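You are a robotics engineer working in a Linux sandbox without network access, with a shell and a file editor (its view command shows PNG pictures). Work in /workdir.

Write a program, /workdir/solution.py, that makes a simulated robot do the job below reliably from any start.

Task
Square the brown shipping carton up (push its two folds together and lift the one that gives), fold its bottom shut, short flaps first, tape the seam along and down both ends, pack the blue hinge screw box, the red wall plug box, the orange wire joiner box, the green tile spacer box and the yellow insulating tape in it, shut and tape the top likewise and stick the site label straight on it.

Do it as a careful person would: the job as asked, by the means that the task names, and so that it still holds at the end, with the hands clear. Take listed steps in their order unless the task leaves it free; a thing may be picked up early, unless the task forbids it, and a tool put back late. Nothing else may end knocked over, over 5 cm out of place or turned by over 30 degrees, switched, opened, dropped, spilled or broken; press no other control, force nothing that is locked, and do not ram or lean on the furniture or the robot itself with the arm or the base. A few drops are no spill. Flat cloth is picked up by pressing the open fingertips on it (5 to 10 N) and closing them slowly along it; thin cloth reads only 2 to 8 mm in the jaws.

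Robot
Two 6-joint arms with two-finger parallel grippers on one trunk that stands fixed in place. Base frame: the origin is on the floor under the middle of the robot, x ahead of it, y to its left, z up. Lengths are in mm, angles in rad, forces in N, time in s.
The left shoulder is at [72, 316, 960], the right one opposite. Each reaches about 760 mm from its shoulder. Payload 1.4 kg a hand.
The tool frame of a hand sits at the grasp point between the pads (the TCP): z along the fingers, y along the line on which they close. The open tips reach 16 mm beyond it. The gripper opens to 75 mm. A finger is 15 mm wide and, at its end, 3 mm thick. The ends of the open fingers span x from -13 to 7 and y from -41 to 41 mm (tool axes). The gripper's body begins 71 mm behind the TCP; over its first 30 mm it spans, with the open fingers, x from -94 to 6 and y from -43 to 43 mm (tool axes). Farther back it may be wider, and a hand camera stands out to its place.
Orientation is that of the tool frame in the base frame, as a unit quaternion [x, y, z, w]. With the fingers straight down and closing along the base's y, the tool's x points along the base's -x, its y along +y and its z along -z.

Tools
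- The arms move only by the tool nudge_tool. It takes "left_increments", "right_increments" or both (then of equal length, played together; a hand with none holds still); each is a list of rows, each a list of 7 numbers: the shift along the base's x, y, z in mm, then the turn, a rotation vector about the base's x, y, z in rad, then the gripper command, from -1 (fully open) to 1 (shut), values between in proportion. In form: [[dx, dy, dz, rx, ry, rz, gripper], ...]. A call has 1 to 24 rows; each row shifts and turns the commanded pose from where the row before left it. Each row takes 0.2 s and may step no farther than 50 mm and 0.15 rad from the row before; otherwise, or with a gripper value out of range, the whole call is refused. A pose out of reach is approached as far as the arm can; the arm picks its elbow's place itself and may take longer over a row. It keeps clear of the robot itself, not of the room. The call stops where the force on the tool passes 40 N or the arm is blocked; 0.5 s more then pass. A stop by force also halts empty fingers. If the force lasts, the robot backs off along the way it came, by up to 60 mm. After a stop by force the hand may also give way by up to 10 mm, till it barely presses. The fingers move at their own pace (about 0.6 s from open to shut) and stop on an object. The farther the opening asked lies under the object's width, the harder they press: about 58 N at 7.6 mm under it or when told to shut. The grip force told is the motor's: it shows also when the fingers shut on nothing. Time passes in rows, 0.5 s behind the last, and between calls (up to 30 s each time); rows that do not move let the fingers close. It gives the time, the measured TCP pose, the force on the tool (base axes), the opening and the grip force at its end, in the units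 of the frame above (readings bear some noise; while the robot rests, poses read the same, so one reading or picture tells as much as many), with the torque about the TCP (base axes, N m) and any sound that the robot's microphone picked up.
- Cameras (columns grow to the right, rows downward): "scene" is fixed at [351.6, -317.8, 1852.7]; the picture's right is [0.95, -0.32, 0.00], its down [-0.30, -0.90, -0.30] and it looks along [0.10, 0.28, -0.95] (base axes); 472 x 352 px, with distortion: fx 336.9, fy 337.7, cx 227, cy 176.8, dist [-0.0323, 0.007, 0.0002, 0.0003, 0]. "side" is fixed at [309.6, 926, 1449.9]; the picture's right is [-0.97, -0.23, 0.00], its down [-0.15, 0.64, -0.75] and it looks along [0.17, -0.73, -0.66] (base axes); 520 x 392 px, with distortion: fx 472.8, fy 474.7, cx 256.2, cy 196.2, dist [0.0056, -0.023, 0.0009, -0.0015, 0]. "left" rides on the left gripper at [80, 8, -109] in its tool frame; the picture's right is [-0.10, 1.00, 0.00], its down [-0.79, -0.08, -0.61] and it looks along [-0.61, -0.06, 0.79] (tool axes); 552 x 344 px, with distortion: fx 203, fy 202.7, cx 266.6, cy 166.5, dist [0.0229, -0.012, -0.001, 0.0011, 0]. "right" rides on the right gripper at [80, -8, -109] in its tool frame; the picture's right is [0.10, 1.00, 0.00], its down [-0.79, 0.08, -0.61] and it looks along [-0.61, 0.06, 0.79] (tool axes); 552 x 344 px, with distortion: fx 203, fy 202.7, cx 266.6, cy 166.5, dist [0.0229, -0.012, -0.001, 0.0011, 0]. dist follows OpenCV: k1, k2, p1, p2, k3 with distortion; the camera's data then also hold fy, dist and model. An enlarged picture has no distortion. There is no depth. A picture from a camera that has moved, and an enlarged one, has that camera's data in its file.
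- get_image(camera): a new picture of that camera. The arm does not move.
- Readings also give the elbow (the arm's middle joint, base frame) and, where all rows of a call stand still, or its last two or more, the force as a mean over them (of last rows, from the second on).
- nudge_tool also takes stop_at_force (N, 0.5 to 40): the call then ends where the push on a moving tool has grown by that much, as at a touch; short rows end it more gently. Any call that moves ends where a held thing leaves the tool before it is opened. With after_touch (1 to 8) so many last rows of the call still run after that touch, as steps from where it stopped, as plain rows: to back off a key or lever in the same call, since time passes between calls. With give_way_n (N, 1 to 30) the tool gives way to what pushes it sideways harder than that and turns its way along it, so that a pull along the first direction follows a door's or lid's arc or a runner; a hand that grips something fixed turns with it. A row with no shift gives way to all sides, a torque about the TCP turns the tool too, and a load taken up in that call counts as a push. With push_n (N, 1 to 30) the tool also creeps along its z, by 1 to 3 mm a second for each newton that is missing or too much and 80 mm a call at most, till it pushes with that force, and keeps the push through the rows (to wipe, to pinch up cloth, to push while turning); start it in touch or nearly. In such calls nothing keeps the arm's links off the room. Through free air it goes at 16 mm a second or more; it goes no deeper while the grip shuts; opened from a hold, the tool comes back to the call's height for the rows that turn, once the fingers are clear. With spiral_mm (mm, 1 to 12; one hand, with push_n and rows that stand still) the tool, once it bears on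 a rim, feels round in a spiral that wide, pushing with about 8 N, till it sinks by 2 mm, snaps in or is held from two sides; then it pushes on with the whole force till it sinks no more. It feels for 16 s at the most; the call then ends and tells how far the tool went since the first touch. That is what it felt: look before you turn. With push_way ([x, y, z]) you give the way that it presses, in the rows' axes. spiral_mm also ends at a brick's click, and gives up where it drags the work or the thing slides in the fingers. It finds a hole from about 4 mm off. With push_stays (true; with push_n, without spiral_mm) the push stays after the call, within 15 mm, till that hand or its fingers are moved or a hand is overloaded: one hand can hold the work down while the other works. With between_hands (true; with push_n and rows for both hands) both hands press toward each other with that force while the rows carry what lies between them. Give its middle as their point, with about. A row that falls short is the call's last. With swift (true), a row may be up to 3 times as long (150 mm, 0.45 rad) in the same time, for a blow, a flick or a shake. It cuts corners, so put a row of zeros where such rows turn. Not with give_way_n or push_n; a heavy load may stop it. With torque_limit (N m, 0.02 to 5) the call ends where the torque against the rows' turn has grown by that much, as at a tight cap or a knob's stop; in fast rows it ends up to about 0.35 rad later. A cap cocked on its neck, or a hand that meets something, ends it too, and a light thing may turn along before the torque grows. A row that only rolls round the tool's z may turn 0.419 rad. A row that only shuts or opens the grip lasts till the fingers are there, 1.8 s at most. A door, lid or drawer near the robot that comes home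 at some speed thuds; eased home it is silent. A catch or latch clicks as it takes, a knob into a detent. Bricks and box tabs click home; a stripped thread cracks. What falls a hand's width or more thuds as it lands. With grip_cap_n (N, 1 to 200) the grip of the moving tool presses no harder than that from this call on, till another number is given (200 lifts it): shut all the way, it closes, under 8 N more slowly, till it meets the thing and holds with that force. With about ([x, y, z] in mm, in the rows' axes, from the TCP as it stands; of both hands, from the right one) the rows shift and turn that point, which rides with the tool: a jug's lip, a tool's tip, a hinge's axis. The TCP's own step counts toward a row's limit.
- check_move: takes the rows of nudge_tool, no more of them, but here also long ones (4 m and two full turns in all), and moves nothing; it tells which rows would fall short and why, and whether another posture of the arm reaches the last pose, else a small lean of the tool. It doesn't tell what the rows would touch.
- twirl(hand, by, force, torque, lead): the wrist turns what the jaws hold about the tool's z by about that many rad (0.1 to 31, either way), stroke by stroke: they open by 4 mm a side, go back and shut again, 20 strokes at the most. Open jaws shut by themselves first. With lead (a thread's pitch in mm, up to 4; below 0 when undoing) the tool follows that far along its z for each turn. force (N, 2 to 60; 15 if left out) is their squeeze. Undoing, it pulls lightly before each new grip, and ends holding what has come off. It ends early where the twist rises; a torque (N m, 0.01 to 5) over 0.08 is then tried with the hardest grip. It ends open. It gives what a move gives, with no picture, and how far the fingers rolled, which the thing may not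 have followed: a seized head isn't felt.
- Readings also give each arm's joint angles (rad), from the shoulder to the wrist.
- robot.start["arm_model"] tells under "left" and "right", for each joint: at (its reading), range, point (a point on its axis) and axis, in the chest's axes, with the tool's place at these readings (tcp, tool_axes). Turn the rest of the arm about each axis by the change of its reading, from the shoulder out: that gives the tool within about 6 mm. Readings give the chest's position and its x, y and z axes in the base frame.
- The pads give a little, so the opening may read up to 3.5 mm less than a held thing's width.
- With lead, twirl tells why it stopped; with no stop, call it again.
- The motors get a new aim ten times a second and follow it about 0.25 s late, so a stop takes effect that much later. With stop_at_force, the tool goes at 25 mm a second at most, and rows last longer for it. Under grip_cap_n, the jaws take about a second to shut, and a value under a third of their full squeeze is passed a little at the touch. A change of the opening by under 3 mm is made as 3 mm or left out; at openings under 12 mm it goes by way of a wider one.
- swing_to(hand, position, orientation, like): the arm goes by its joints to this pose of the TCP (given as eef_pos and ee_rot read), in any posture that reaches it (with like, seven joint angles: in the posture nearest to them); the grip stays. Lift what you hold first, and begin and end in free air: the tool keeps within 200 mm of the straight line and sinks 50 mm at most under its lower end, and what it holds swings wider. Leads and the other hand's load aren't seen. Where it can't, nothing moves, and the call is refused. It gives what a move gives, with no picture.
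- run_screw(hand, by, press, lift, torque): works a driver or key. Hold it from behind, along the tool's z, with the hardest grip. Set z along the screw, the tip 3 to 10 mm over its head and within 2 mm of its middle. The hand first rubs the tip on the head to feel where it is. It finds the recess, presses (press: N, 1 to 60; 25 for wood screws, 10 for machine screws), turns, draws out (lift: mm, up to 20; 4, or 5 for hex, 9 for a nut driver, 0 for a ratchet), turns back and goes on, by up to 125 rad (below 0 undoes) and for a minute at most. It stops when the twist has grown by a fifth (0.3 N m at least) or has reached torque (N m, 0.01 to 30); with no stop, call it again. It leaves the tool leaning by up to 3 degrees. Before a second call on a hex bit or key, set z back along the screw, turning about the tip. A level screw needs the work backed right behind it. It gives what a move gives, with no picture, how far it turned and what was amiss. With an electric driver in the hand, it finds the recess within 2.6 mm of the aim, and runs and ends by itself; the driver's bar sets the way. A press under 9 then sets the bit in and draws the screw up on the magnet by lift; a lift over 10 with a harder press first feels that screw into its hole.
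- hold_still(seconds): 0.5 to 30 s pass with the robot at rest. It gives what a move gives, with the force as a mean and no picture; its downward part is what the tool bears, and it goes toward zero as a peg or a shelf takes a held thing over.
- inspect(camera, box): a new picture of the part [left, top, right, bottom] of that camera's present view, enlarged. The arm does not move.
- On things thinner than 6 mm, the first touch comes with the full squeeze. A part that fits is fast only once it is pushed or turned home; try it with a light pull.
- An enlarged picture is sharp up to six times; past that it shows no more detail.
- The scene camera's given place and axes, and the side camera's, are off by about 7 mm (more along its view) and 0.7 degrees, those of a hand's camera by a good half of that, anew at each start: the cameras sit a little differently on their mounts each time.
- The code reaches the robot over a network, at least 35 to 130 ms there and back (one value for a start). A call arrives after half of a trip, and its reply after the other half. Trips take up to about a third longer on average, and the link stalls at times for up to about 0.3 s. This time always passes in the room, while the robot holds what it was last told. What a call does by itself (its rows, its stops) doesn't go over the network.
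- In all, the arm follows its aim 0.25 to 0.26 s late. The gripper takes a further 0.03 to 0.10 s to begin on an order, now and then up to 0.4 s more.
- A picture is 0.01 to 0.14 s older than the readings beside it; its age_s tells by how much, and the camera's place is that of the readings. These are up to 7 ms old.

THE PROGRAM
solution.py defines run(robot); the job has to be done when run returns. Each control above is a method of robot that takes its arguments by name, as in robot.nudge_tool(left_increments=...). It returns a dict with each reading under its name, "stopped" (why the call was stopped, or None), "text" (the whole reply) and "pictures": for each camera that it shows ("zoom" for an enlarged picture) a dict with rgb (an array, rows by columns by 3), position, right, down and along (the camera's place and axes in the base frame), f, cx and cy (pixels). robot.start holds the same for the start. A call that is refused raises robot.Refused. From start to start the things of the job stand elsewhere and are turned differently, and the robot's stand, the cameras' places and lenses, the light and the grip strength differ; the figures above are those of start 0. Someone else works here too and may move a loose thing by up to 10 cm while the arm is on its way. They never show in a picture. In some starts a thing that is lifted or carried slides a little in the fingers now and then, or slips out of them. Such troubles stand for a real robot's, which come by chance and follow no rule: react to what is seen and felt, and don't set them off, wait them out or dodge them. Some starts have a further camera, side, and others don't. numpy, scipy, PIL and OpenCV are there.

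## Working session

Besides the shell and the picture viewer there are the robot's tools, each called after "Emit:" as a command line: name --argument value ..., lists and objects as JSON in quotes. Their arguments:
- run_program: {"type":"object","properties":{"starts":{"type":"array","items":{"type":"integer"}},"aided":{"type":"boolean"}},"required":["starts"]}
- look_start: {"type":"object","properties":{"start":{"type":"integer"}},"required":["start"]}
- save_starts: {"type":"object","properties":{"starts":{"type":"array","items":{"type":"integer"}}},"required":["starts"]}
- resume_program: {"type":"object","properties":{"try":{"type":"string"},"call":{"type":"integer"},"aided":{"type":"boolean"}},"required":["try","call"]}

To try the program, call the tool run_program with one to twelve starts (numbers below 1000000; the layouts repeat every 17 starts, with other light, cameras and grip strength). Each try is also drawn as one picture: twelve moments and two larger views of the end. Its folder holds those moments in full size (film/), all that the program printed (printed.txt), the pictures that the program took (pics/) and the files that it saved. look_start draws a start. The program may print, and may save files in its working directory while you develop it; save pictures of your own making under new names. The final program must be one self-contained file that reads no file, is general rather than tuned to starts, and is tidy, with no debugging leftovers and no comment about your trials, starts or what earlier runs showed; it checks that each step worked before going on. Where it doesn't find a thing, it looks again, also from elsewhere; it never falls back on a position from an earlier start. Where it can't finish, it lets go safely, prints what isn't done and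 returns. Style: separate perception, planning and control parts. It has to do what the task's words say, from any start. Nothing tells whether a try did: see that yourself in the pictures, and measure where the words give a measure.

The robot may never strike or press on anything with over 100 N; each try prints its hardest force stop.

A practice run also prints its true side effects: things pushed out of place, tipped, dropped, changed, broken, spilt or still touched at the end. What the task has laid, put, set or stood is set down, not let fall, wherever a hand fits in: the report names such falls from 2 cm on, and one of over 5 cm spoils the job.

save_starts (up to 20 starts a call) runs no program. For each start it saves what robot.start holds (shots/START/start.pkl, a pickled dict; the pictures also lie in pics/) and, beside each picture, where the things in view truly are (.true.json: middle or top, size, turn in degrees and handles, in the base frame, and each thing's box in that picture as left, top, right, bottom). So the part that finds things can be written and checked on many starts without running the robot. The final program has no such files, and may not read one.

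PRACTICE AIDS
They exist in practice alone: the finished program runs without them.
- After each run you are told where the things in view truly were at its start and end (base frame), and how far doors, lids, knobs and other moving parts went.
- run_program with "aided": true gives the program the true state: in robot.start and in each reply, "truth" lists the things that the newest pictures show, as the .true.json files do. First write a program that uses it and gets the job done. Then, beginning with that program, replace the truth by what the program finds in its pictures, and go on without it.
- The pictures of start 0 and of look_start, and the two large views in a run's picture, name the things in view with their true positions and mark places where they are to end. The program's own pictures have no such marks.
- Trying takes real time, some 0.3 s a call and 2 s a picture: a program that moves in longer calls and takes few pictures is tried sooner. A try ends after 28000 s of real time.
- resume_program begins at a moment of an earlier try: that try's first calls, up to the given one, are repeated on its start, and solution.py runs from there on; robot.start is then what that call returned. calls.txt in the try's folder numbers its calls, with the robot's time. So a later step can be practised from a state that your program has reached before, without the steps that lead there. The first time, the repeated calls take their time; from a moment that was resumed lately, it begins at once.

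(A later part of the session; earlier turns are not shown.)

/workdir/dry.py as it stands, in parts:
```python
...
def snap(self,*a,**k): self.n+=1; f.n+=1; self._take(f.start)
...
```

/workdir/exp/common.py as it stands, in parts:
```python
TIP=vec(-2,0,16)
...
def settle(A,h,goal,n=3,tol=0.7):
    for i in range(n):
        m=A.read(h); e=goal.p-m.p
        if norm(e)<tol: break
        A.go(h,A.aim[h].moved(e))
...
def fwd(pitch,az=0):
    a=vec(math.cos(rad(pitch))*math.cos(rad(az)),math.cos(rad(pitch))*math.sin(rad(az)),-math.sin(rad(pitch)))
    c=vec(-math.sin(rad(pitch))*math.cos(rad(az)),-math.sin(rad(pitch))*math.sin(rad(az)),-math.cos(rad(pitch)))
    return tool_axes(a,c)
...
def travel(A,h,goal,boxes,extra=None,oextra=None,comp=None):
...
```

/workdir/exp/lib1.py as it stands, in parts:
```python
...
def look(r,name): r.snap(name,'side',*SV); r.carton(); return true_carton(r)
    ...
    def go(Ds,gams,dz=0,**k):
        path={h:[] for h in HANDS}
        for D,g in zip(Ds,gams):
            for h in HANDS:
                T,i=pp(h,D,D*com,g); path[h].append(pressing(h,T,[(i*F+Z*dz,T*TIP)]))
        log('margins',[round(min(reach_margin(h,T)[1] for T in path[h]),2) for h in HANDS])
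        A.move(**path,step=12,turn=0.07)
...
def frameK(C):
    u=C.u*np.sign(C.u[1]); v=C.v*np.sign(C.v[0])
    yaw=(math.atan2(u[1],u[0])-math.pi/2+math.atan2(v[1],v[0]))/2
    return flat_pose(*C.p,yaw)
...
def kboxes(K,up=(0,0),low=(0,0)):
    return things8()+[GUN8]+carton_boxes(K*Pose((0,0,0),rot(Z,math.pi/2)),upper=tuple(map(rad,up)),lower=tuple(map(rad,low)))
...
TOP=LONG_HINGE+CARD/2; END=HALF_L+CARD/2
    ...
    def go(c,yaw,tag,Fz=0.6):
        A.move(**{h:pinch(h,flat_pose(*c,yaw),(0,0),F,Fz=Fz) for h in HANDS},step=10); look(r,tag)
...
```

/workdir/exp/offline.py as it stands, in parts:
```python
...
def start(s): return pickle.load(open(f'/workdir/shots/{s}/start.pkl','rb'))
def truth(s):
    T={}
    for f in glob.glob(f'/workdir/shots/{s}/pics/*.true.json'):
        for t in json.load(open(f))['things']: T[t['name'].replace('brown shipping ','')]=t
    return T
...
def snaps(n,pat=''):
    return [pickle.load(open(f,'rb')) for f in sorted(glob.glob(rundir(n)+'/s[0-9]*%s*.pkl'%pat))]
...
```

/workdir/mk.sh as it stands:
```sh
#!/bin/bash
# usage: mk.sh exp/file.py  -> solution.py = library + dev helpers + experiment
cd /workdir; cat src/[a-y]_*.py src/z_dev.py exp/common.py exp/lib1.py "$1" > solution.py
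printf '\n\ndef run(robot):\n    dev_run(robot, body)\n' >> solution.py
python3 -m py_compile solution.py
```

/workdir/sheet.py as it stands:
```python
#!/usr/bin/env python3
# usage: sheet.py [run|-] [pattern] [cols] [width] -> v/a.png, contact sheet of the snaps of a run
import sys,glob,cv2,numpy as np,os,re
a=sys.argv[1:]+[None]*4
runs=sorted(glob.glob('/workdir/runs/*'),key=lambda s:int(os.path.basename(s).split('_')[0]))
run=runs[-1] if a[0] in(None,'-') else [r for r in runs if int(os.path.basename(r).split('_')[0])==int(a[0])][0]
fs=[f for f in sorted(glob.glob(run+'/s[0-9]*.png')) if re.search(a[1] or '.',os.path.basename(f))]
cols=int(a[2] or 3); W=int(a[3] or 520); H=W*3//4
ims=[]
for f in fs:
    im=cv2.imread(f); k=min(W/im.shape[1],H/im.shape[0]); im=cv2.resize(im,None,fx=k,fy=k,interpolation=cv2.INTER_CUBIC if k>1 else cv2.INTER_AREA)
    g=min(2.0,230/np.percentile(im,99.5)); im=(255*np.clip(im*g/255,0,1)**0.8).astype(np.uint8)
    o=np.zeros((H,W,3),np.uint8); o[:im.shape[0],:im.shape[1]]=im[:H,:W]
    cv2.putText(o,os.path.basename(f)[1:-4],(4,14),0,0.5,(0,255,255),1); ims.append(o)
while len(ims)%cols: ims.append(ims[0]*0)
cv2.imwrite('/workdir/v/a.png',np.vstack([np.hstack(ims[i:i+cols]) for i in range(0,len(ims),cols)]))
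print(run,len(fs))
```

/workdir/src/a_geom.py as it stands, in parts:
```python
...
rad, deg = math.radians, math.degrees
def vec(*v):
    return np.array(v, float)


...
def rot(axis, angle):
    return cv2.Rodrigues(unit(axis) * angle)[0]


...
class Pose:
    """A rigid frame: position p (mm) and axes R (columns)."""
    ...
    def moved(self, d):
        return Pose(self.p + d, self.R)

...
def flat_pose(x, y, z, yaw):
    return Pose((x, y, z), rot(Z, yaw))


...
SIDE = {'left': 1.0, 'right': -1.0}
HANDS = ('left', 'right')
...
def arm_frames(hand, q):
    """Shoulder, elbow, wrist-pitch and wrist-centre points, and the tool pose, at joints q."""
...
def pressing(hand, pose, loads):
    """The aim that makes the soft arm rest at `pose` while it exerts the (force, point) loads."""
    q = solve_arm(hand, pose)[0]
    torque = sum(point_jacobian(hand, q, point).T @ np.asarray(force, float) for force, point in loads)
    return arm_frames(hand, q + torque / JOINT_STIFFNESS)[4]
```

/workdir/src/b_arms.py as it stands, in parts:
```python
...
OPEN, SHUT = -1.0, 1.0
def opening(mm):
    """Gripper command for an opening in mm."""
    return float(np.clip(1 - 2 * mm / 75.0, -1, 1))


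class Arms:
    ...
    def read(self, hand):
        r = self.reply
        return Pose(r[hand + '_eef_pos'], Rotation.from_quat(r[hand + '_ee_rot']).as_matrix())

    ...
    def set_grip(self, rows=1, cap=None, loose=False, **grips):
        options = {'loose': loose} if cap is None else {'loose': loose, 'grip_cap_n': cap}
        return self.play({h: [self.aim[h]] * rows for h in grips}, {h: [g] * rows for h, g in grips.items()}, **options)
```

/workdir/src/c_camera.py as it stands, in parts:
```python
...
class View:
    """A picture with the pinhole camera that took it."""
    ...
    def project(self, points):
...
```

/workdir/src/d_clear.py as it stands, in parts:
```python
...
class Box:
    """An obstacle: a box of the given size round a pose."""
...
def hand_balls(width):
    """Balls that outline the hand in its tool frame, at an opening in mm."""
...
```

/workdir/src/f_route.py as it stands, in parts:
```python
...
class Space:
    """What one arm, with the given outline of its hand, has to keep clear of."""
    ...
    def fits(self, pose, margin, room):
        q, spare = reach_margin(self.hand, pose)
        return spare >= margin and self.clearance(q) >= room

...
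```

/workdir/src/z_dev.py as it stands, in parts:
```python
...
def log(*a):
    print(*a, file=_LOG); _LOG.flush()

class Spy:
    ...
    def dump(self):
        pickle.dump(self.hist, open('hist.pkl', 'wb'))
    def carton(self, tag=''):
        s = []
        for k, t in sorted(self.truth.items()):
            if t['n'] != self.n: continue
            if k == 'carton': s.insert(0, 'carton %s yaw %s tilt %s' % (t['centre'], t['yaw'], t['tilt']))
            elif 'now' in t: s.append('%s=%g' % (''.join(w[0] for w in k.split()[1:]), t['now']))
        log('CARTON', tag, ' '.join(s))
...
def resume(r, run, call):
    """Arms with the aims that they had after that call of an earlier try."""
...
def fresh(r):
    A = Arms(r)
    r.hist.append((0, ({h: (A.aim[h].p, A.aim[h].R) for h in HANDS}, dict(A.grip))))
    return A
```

View /workdir/v/a.png

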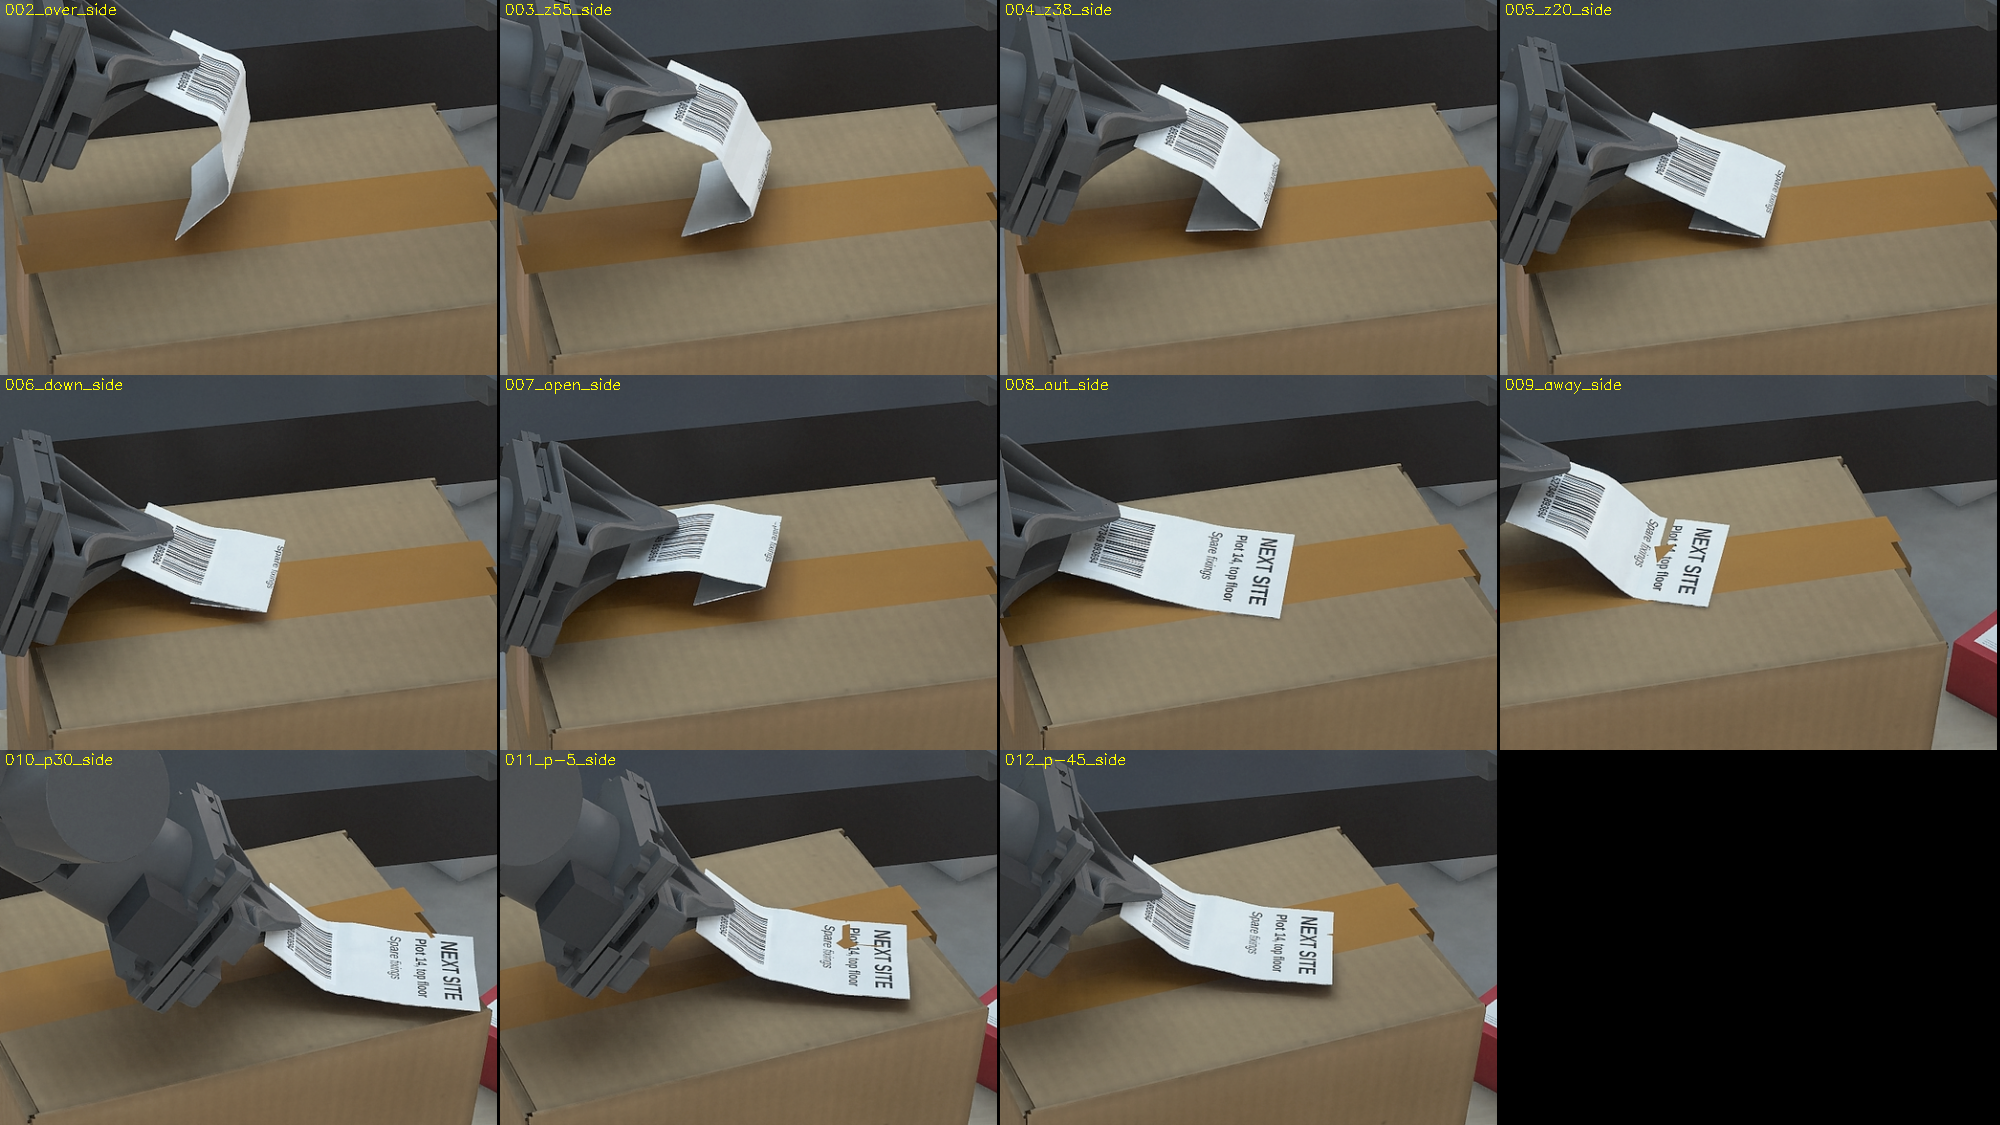

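```bash
cd /workdir && cat > exp/l2.py <<'E'
def lab(r,tag,at,size=260):
    r.snap(tag,'side',at,size); t=r.truth.get('site label'); log('LABEL',tag,r.n-t['n'],{k:v for k,v in t.items() if k not in('name','n','box','size')},r.truth['carton']['centre'])
def body(r):
    A=resume(r,53,306)
    K=frameK(look(r,'a')); boxes=kboxes(K,(90,90))
    L=K*flat_pose(-25,0,TOP,rad(65)); log(L.p)
    def g(x=-42,z=0,p=20,al=20,F=0):
        R=fwd(p,al)@rot(Z,rad(90)); T=L*Pose(vec(x,0,z)-R@vec(-3,0,16),R); return pressing('right',T,[(-Z*F,T*TIP)])
    def t(x,y,z,F=0):
        R=fwd(50,-120); T=L*Pose(vec(x,y,z)-R@vec(-3,0,16),R); return pressing('left',T,[(-Z*F,T*TIP)])
    A.set_grip(left=SHUT)
    A.go('right',A.aim['right'].moved(vec(20,0,110)))
    travel(A,'right',g(x=-27,z=85),boxes+[Box(K*Pose((0,0,TOP)),(260,330,130))]); settle(A,'right',g(x=-27,z=85)); lab(r,'over',L.p)
    for x,z in ((-27,55),(-35,38),(-40,20)):
        A.go('right',g(x,z),step=8); lab(r,'z%d'%z,L.p)
    A.go('right',g(-42,9),step=8); lab(r,'down',L.p)
    travel(A,'left',t(45,0,40),boxes)
    for x in (45,25): A.go('left',[t(x,0,20),t(x,0,2,6),t(x,0,2,6),t(x,0,20)],step=15)
    A.go('left',[t(5,0,20),t(5,0,2,10)],step=15); lab(r,'hold',L.p)
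    A.set_grip(right=opening(14),rows=3,loose=True); lab(r,'open',L.p)
    for x in (-55,-70,-85,-100):
        A.go('right',g(x,14),step=6,loose=True); lab(r,'out',L.p)
    A.go('right',g(-120,40),step=10,loose=True); lab(r,'away',L.p)
    A.go('left',t(5,0,20))
    for x in (-12,-30,-48):
        A.go('left',[t(x,0,25),t(x,0,2,6),t(x,0,2,6),t(x,0,25)],step=15); lab(r,'p%d'%x,L.p)
    A.go('left',t(50,0,80)); lab(r,'end',L.p)
E
./mk.sh exp/l2.py && ./dry.py 53 306
```

```text
dry done at 346 t 451
```

Emit:
resume_program --try "053_start8" --call 306 --aided true

```text
start 8: the program ran to its end; ended at 465 s after 43 calls; force stops 0; side effects: none; picture: runs/056_start8/film.png
truly, at the start (base frame, mm): brown shipping carton middle [470.0, 0.0, 742.0], turned -90.0 degrees; blue hinge screw box middle [334.0, 324.0, 759.0], turned 128.0 degrees; brown shipping carton inside top [425.0, 0.0, 828.0], turned -90.0 degrees; red wall plug box middle [338.0, 191.0, 760.0], turned 36.0 degrees; orange wire joiner box middle [647.0, 234.0, 758.0], turned 154.0 degrees; green tile spacer box middle [455.0, 246.0, 757.0], turned -9.0 degrees; yellow insulating tape middle [480.0, 332.0, 749.0], turned 23.0 degrees; site label middle [390.0, -515.0, 815.0], turned -90.0 degrees; brown shipping carton back bottom flap middle [376.0, -170.0, 752.0], turned to 0.0 degrees (shut 90.0, open 0.0); brown shipping carton front bottom flap middle [376.0, 0.0, 742.0], turned to 0.0 degrees (shut 90.0, open 0.0); brown shipping carton back wall middle [470.0, -170.0, 752.0], turned to 178.0 degrees (shut 90.0, open 0.0); brown shipping carton left bottom flap middle [380.0, 35.0, 749.0], turned to 0.0 degrees (shut 90.0, open 0.0); brown shipping carton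 left wall middle [470.0, 35.0, 749.0], turned to 2.0 degrees (shut 90.0, open 0.0); brown shipping carton back top flap middle [564.0, -170.0, 752.0], turned to 0.0 degrees (shut 90.0, open 0.0); brown shipping carton right top flap middle [560.0, -205.0, 745.0], turned to -0.0 degrees (shut 90.0, open 0.0); brown shipping carton left top flap middle [560.0, 35.0, 749.0], turned to 0.0 degrees (shut 90.0, open 0.0)
truly, at the end (base frame, mm): brown shipping carton middle [354.0, -24.0, 876.0], turned -90.0 degrees; blue hinge screw box middle [334.0, 324.0, 759.0], turned 128.0 degrees; brown shipping carton inside top [441.0, -23.0, 921.0], turned -90.0 degrees; red wall plug box middle [337.0, 193.0, 760.0], turned 35.0 degrees; orange wire joiner box middle [647.0, 234.0, 758.0], turned 154.0 degrees; green tile spacer box middle [455.0, 246.0, 757.0], turned -9.0 degrees; yellow insulating tape middle [480.0, 332.0, 749.0], turned 23.0 degrees; site label middle [425.0, -34.0, 929.0], turned -24.0 degrees; brown shipping carton left bottom flap middle [439.0, 52.0, 923.0], turned to 90.0 degrees (shut 90.0, open 0.0); brown shipping carton right bottom flap middle [443.0, -105.0, 923.0], turned to 90.0 degrees (shut 90.0, open 0.0); brown shipping carton front bottom flap middle [398.0, -24.0, 927.0], turned to 90.2 degrees (shut 90.0, open 0.0); brown shipping carton back bottom flap middle [485.0, -29.0, 927.0], turned to 90.1 degrees (shut 90.0, open 0.0); brown shipping carton right wall middle [442.0, -148.0, 876.0], turned to 87.7 degrees (shut 90.0, open 0.0); brown shipping carton left wall middle [440.0, 95.0, 876.0], turned to 87.7 degrees (shut 90.0, open 0.0); brown shipping carton back wall middle [528.0, -29.0, 876.0], turned to 92.3 degrees (shut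 90.0, open 0.0); brown shipping carton right top flap middle [442.0, -148.0, 787.0], turned to 0.0 degrees (shut 90.0, open 0.0)
truly, parts that move: brown shipping carton back bottom flap turns from 90 (shut) to 0 (open) degrees: 0 at the start, 0 to 90.2 on the way, 90.1 at the end; brown shipping carton front bottom flap turns from 90 (shut) to 0 (open) degrees: 0 at the start, 0 to 90.2 on the way, 90.2 at the end; brown shipping carton back wall turns from 90 (shut) to 0 (open) degrees: 178 at the start, 92.3 to 178 on the way, 92.3 at the end; brown shipping carton left bottom flap turns from 90 (shut) to 0 (open) degrees: 0 at the start, 0 to 90 on the way, 90 at the end; brown shipping carton left wall turns from 90 (shut) to 0 (open) degrees: 2 at the start, 2 to 87.7 on the way, 87.7 at the end; brown shipping carton back top flap turns from 90 (shut) to 0 (open) degrees: 0 at the start, 0 to 0 on the way, 0 at the end; brown shipping carton right top flap turns from 90 (shut) to 0 (open) degrees: -0 at the start, -0 to -0 on the way, 0 at the end; brown shipping carton left top flap turns from 90 (shut) to 0 (open) degrees: 0 at the start, 0 to 0 on the way, -0 at the end
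```

```bash
cd /workdir && ./lg | cut -c1-200; ./sheet.py - 'over|z38|down|hold|open|out|away|_p-48|end' 4 500
```

```text
CARTON carton [354.0, -23.0, 876.0] yaw -90.0 tilt 90 bbf=90.2 bw=92.3 fbf=90.2 lbf=90 ltf=-0 lw=87.7
TRUE carton shear -2 [439.9 -25.6 876.1] x [1.2 100. 0.2] z [-0.3 0.2 -100. ] n 7 res 1.6
[414.9 -25.3 928.8]
 #309 t415 nudge L [444.2 189.8 980.9] F[-0.1 0. -0.1] w0.0 R [331.5 -516.1 927.3] F[0.6 -0.2 -0.5] w0.4
 #310 t416 nudge L [444.1 189.8 980.9] F[1.5 -0.8 0.7] w0.0 R [351.8 -516.8 1036.6] F[0.8 0. -1.4] w0.4
 travel right clear 75 -> 11 margin 0.35
 #311 t423 nudge L [444.1 189.9 980.9] F[0.7 -0.2 -0.6] w0.0 R [397.1 -65.7 1020.8] F[1. -0.9 1.2] w0.4
 #312 t424 nudge L [444.1 189.9 980.9] F[-0.2 0.5 0.1] w0.0 R [397.7 -64.5 1019.3] F[-1.1 -1. 0.3] w0.4
 #313 t424 nudge L [444.1 189.9 980.9] F[0.6 -0.8 0.8] w0.0 R [398.6 -63.3 1017.4] F[-0.8 0.1 -0.4] w0.4
 #314 t425 nudge L [444.1 189.9 980.9] F[1.5 0.3 0.5] w0.0 R [399.8 -63.8 1019.3] F[-0.1 1.1 0. ] w0.4
LABEL over 0 {'centre': [432.0, -28.0, 988.0], 'yaw': -24.0, 'tilt': 35, 'foot_top_z': [955.0, 1022.0]} [354.0, -23.0, 876.0]
 #316 t427 nudge L [444.1 189.9 980.9] F[0.1 -0.4 0.6] w0.0 R [397.3 -64. 992.1] F[0. -0.4 0.9] w0.4
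LABEL z55 0 {'centre': [429.0, -28.0, 962.0], 'yaw': -24.0, 'tilt': 34, 'foot_top_z': [929.0, 995.0]} [354.0, -23.0, 876.0]
 #318 t428 nudge L [444.1 189.9 980.9] F[0.5 0.6 1.2] w0.0 R [393.2 -69.9 974.4] F[0.6 0.5 1.5] w0.4
LABEL z38 0 {'centre': [425.0, -28.0, 953.0], 'yaw': -24.0, 'tilt': 24, 'foot_top_z': [929.0, 978.0]} [354.0, -23.0, 876.0]
 #320 t430 nudge L [444.1 189.9 980.9] F[0.7 0.3 -0.6] w0.0 R [392.6 -75.9 955.3] F[-3. 0.7 0.3] w0.4
LABEL z20 0 {'centre': [424.0, -31.0, 944.0], 'yaw': -24.0, 'tilt': 14, 'foot_top_z': [929.0, 959.0]} [354.0, -23.0, 876.0]
 #322 t431 nudge L [444.1 189.9 980.9] F[1.1 -0.2 0.2] w0.0 R [392.6 -76.2 948.2] F[-0.7 -0.2 1.1] w0.4
LABEL down 0 {'centre': [424.0, -31.0, 940.0], 'yaw': -24.0, 'tilt': 10, 'foot_top_z': [929.0, 952.0]} [354.0, -23.0, 876.0]
 travel left clear 64 -> 36 margin 0.95
 #324 t434 nudge L [431.4 26.4 984.3] F[4.2 -2.2 1.2] w0.0 R [392.5 -76.3 948.2] F[0.5 0. 1.2] w0.4
 #325 t437 nudge L [427.6 26.4 962.7] F[-0.8 0.4 -0.7] w0.0 R [392.8 -76.3 948.2] F[-0.5 -0.2 0.4] w0.4
 #326 t440 nudge L [420.1 8.7 965.5] F[-0.7 0.9 -0.9] w0.0 R [392.9 -76.5 948.2] F[-0.6 -0.1 0.4] w0.4
 #327 t442 nudge L [401.8 -1.5 944.9] F[-1.1 1.3 15. ] w0.0 R [393. -76.7 947.9] F[1.4 1. 0.7] w0.4
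LABEL hold 0 {'centre': [424.0, -32.0, 940.0], 'yaw': -24.0, 'tilt': 10, 'foot_top_z': [929.0, 952.0]} [354.0, -23.0, 876.0]
 #329 t444 nudge L [401.4 -2.6 944.8] F[-1. 0.9 12.6] w0.0 R [393.1 -76.7 948.1] F[0. 0.4 0.6] w14.4
LABEL open 0 {'centre': [424.0, -34.0, 937.0], 'yaw': -24.0, 'tilt': 6, 'foot_top_z': [929.0, 945.0]} [354.0, -24.0, 876.0]
 #331 t446 nudge L [401.5 -2.7 944.8] F[-1.5 1.7 12.9] w0.0 R [387.2 -88.5 947.7] F[1.2 0. -0.5] w14.3
LABEL out 0 {'centre': [424.0, -34.0, 934.0], 'yaw': -24.0, 'tilt': 5, 'foot_top_z': [929.0, 940.0]} [354.0, -24.0, 876.0]
 #333 t447 nudge L [401.5 -2.7 944.8] F[-0.7 2.4 11.8] w0.0 R [380.9 -101.7 947.2] F[0.9 1.5 -0.8] w14.4
LABEL out 0 {'centre': [424.0, -35.0, 934.0], 'yaw': -24.0, 'tilt': 5, 'foot_top_z': [929.0, 940.0]} [354.0, -24.0, 876.0]
 #335 t448 nudge L [401.5 -2.7 944.8] F[-0.2 1.7 13.2] w0.0 R [373.3 -115.2 947. ] F[0.9 0.8 0.8] w14.4
LABEL out 0 {'centre': [424.0, -35.0, 934.0], 'yaw': -24.0, 'tilt': 5, 'foot_top_z': [929.0, 940.0]} [354.0, -24.0, 876.0]
 #337 t450 nudge L [401.5 -2.7 944.8] F[-1.2 2.4 12.3] w0.0 R [366.9 -128.4 946.5] F[1.2 0.9 0.6] w14.3
LABEL out 0 {'centre': [424.0, -35.0, 934.0], 'yaw': -24.0, 'tilt': 5, 'foot_top_z': [929.0, 940.0]} [354.0, -24.0, 876.0]
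 #339 t452 nudge L [401.5 -2.7 944.8] F[-1.6 1.3 12.8] w0.0 R [356.8 -147.9 969.7] F[0. 0.6 0. ] w14.4
LABEL away 0 {'centre': [424.0, -34.0, 933.0], 'yaw': -24.0, 'tilt': 4, 'foot_top_z': [929.0, 937.0]} [354.0, -24.0, 876.0]
 #341 t453 nudge L [410.5 -9.2 963.4] F[-2.7 2.7 -1.2] w0.0 R [356.4 -148.4 970.1] F[0.7 0. -1.1] w14.4
 #342 t456 nudge L [402.3 -26.7 968.3] F[-2.2 2.2 -1.6] w0.0 R [356.5 -148.4 970.2] F[0.3 0.3 -0.4] w14.4
LABEL p-12 0 {'centre': [424.0, -34.0, 929.0], 'yaw': -24.0, 'tilt': 0, 'foot_top_z': [929.0, 930.0]} [354.0, -24.0, 876.0]
 #344 t460 nudge L [394.5 -41.1 963.9] F[-1.6 0.6 -1.9] w0.0 R [356.6 -148.4 970.3] F[0.1 0.6 -0.1] w14.4
LABEL p-30 0 {'centre': [425.0, -34.0, 929.0], 'yaw': -24.0, 'tilt': 0, 'foot_top_z': [929.0, 930.0]} [355.0, -24.0, 876.0]
 #346 t463 nudge L [387.4 -57.5 969.4] F[-1.5 2.1 -0.6] w0.0 R [356.6 -148.5 970.4] F[0.8 -0.2 -0.1] w14.4
LABEL p-48 0 {'centre': [425.0, -34.0, 929.0], 'yaw': -24.0, 'tilt': 0, 'foot_top_z': [929.0, 929.0]} [354.0, -24.0, 876.0]
 #348 t465 nudge L [430.9 28.5 1019.2] F[-0.7 -0.5 -2.1] w0.0 R [356.7 -148.5 970.5] F[-0.2 -0.5 -0.4] w14.4
LABEL end 0 {'centre': [425.0, -34.0, 929.0], 'yaw': -24.0, 'tilt': 0, 'foot_top_z': [929.0, 929.0]} [354.0, -24.0, 876.0]
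/workdir/runs/056_start8 12
```

View /workdir/v/a.png

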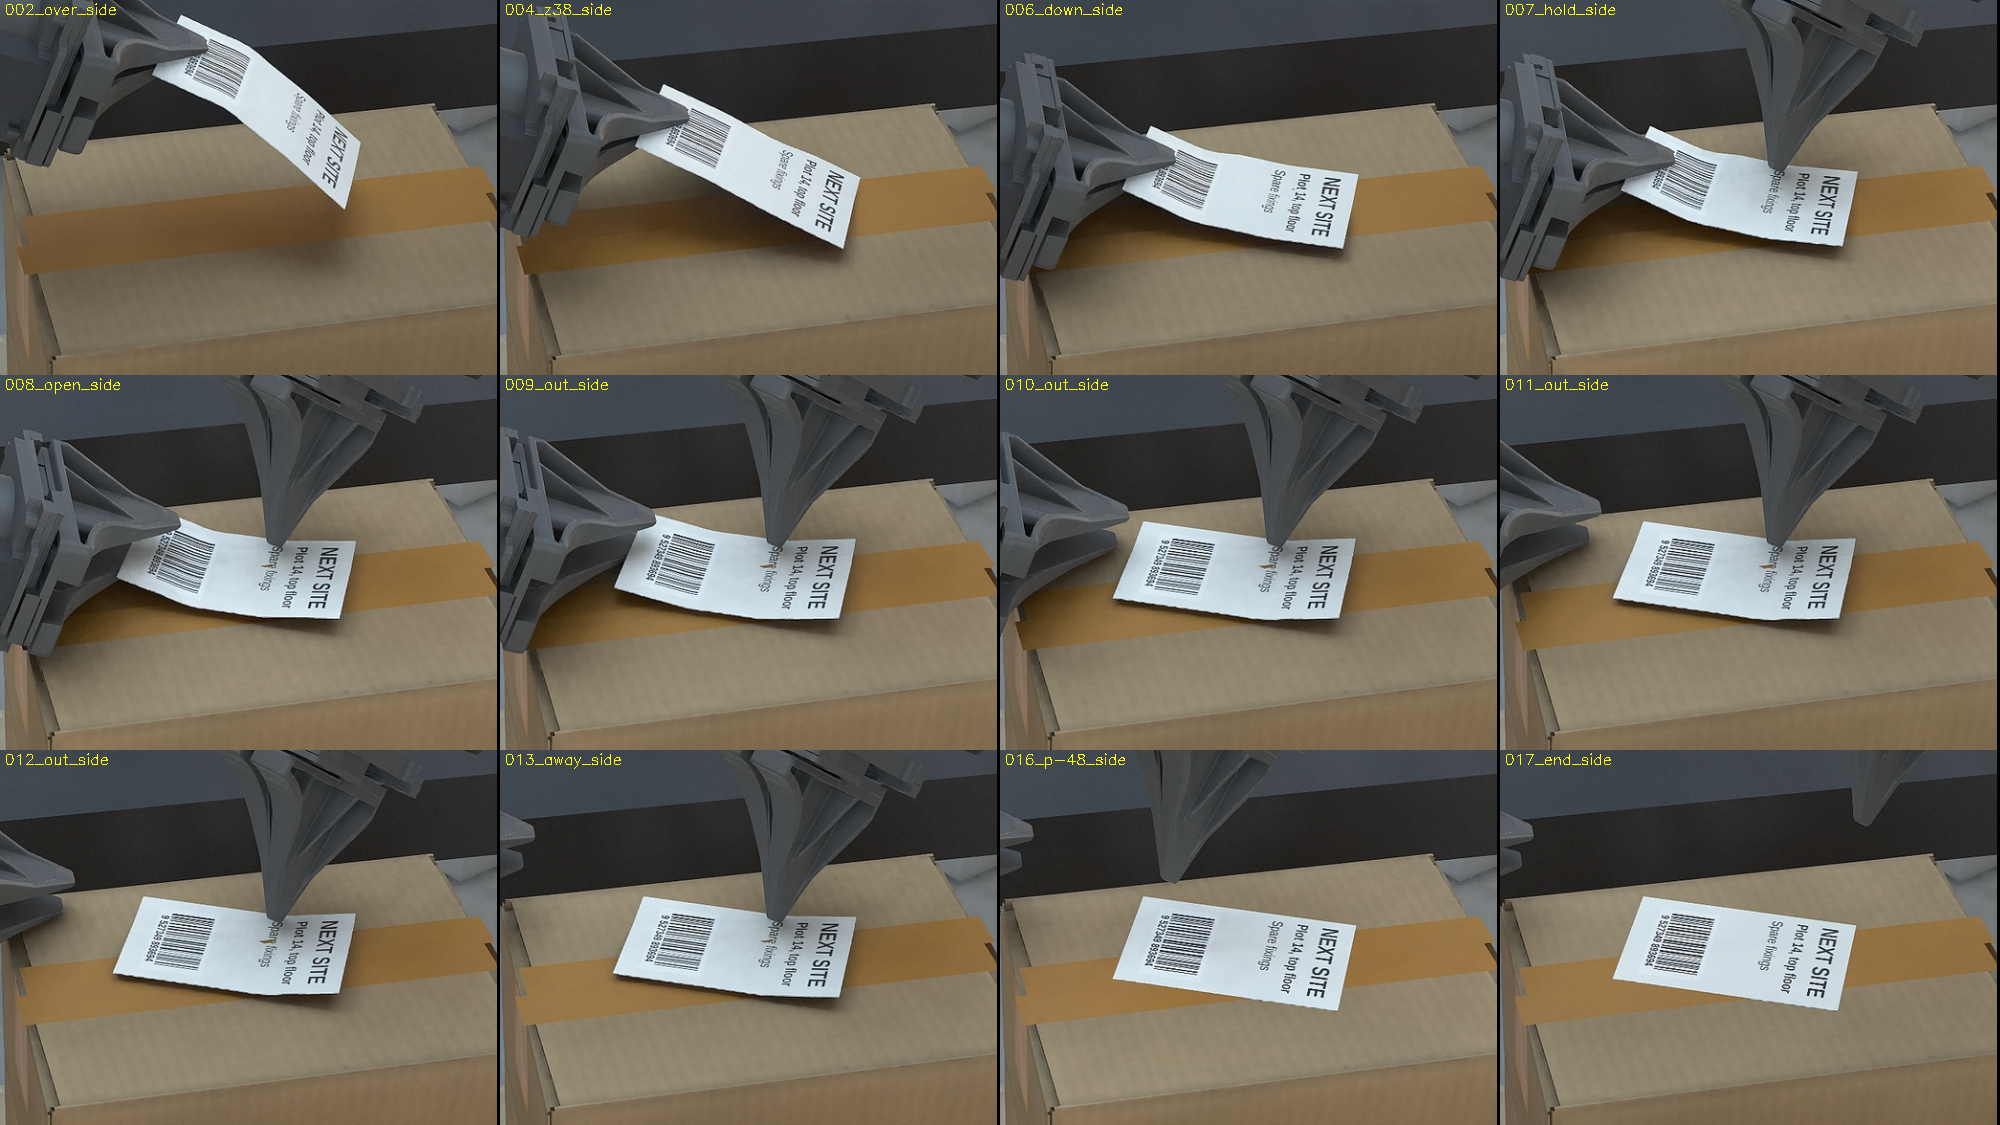

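```bash
cd /workdir
cat > /tmp/t.py <<'E'
exec(open('exp/offline.py').read())
for p,rd,tr in snaps(53)[:3]: print({k:(v.shape if k=='rgb' else v) for k,v in p.items()})
print(start(8)['arm_model']['left'])
print(start(8)['text'][:1500])
for s in range(17):
    st=start(s); print(s,st['left_eef_pos'],st['right_eef_pos'],st['chest position'])
E
python3 /tmp/t.py | cut -c1-900
```

```text
{'position': array([1195.8, -269.9, 1500.8]), 'right': array([0.2, 1. , 0. ]), 'down': array([ 0.7, -0.1, -0.7]), 'along': array([-0.7,  0.1, -0.7]), 'f': 740.8, 'cx': 187.4, 'cy': 227.7, 'age_s': 0.029, 'rgb': (392, 520, 3)}
{'position': array([ 126.1, -104.6, 2221.9]), 'right': array([ 0.1, -1. ,  0. ]), 'down': array([-1. , -0.1, -0.3]), 'along': array([ 0.3,  0. , -1. ]), 'f': 2230.9, 'cx': 120.6, 'cy': 608.2, 'age_s': 0.04, 'rgb': (351, 472, 3)}
{'position': array([ 174.7, -487.9,  857.6]), 'right': array([0.3, 0.2, 0.9]), 'down': array([-0.3, -0.9,  0.3]), 'along': array([ 0.9, -0.3, -0.2]), 'f': 203.0, 'cx': 266.6, 'cy': 166.5, 'fy': 202.7, 'dist': array([ 0., -0., -0.,  0.,  0.]), 'model': 'radial', 'age_s': 0.051, 'rgb': (344, 552, 3)}
{'at': [0.29583, 0.25272, 0.0, 1.6249, 1.26187, 1.56608, 0.29514], 'range': [[-2.58309, 3.01942], [-1.53589, 2.05949], [0.0, 0.0], [0.03491, 3.05433], [-1.53589, 1.53589], [0.03491, 3.10669], [-2.05949, 2.05949]], 'point': [[60.0, 300.0, -40.9], [79.1, 294.1, 0.0], [79.1, 294.1, 0.0], [142.3, 274.9, 255.6], [383.0, 201.6, 238.8], [421.0, 190.0, 164.9], [383.2, 201.3, 129.5]], 'axis': [[0.0, 0.0, -1.0], [0.2915, 0.9566, 0.0], [0.0, 0.0, 0.0], [0.2915, 0.9566, 0.0], [0.2915, 0.9566, 0.0], [0.9566, -0.2915, 0.0022], [-0.0007, 0.0051, 1.0]], 'slides': [False, False, False, False, False, False, False], 'tcp': [339.3, 200.7, -1.5], 'tool_axes': [[-1.0, 0.0006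, -0.0007], [0.0006, 1.0, -0.0051], [0.0007, -0.0051, -1.0]]}
time_s: 0.0
left_eef_pos: [339.4, 200.8, 958.5]
left_ee_rot: [0.0, 1.0, -0.002, 0.0]
left_wrist_force: [-0.2, -0.4, 0.3]
left_torque: [-0.01, 0.0, -0.01]
left_grip_width: 75.0
left_grip_force: 0.1
left_joint angles: [0.295, 0.253, 0.0, 1.625, 1.262, 1.566, 0.295]
left_elbow: [142.0, 274.9, 1216.2]
right_eef_pos: [313.8, -112.8, 958.5]
right_ee_rot: [-0.001, 1.0, 0.004, 0.001]
right_wrist_force: [-0.4, 0.9, -0.8]
right_torque: [0.05, 0.01, -0.02]
right_grip_width: 75.0
right_grip_force: 0.1
right_joint angles: [0.559, 0.304, 0.0, 1.56, 1.274, 1.566, 0.557]
right_elbow: [144.1, -247.9, 1212.1]
chest position: [0.1, -0.0, 960.1]
chest axes: [[1.0, 0.0, 0.0], [0.0, 1.0, 0.0], [0.0, 0.0, 1.0]]
0 [239.2, 599.0, 960.0] [272.5, -10.2, 958.1] [0.2, 0.1, 960.3]
1 [323.4, 227.2, 957.7] [271.0, -40.2, 958.5] [0.2, -0.1, 959.8]
2 [321.1, 231.9, 958.6] [260.1, -83.0, 1010.6] [0.1, 0.2, 959.9]
3 [338.5, 204.1, 958.3] [276.5, -439.7, 997.9] [0.0, 0.0, 960.0]
4 [231.6, 606.4, 959.7] [305.5, -382.1, 955.8] [-0.1, -0.0, 960.0]
5 [284.2, 568.2, 959.1] [315.7, -106.1, 958.2] [0.0, 0.0, 960.2]
6 [216.8, 504.9, 1017.6] [265.1, -65.6, 978.2] [0.1, 0.1, 960.0]
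7 [357.6, 247.7, 958.8] [289.5, -416.8, 956.1] [0.1, -0.2, 960.0]
8 [339.4, 200.8, 958.5] [313.8, -112.8, 958.5] [0.1, -0.0, 960.1]
9 [305.4, 251.1, 1017.1] [267.6, -55.7, 958.1] [-0.1, -0.2, 959.9]
10 [320.3, 231.0, 1005.1] [323.6, -79.7, 958.3] [-0.1, -0.1, 960.0]
11 [284.4, 174.4, 1015.5] [281.7, -430.0, 992.0] [0.1, -0.1, 960.2]
12 [346.2, 348.9, 958.1] [271.7, -12.0, 958.1] [-0.1, 0.1, 960.0]
13 [362.8, 264.4, 958.0] [262.8, -70.3, 1013.6] [-0.0, 0.1, 960.1]
14 [278.4, 183.0, 1014.9] [310.3, -121.1, 958.9] [0.0, 0.1, 960.1]
15 [309.0, 245.7, 996.0] [285.5, -425.8, 956.7] [0.1, -0.1, 959.9]
16 [272.4, 581.6, 958.9] [320.9, -88.6, 958.2] [0.1, 0.1, 960.0]
```

```bash
cd /workdir && cat > exp/c1.py <<'E'
def parkq(h): return vec(-1.45,-0.15,1.75,1.45,math.pi/2,0)
def tile(r,name,box):
    p=r.inspect(camera='scene',box=[int(b) for b in box])['pictures']['zoom']; r.shots+=1
    pickle.dump((p,{k:v for k,v in r.last.items() if k!='pictures'},dict(r.truth)),open('s%03d_%s_scene.pkl'%(r.shots,name),'wb'))
def body(r):
    A=fresh(r); boxes=[Box(Pose((500,0,780)),(700,1400,90)),Box(Pose((800,0,900)),(400,1400,400))]
    for h in HANDS: travel(A,h,arm_frames(h,parkq(h))[4],boxes)
    v=View(r.get_image(camera='scene')['pictures']['scene']); r.snap('whole')
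    for x in (350,650):
        for y in (400,0,-400):
            uv=v.project(np.array([[x+a,y+b,740] for a in(-170,170) for b in(-215,215)])); c=(uv.min(0)+uv.max(0))/2
            w=max(np.ptp(uv[:,0]),np.ptp(uv[:,1])*472/352)/2; s=vec(w,w*352/472); c=np.clip(c,s,vec(472,352)-s)
            tile(r,'tile',[*(c-s),*(c+s)])
    rng=np.random.default_rng(3)
    for h in HANDS:
        S=Space(h,hand_balls(0),boxes); n=0; A.set_grip(**{h:SHUT})
        while n<14:
            R=fwd(rng.uniform(15,95),SIDE[h]*rng.uniform(-100,20))@rot(Z,rng.uniform(-3,3))
            T=Pose((rng.uniform(330,520),SIDE[h]*rng.uniform(-80,380),rng.uniform(860,980)),R)
            if (R@vec(-.61,0,.79))[2]>-0.45 or not S.fits(T,0.15,20): continue
            try: travel(A,h,T,boxes)
            except Blocked: continue
            n+=1; r.snap('p',h); r.snap('tip'+h,'scene',A.read(h)*TIP,200)
        travel(A,h,arm_frames(h,parkq(h))[4],boxes)
E
./mk.sh exp/c1.py; python3 - <<'E'
exec(open('/workdir/exp/offline.py').read())
for p in arm_frames('left',vec(-1.45,-0.15,1.75,1.45,math.pi/2,0))[:4]: print(p)
T=arm_frames('left',vec(-1.45,-0.15,1.75,1.45,math.pi/2,0))[4]; print(T.p,T.R)
E
```

```text
[ 62.4 319.9 960. ]
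[  57.7  280.7 1221. ]
[  87.4  525.5 1273.9]
[  88.2  532.3 1200.2]
[  84.7  503.9 1030.5] [[-0.1 -1.   0. ]
 [-1.   0.1  0.1]
 [-0.1  0.  -1. ]]
```

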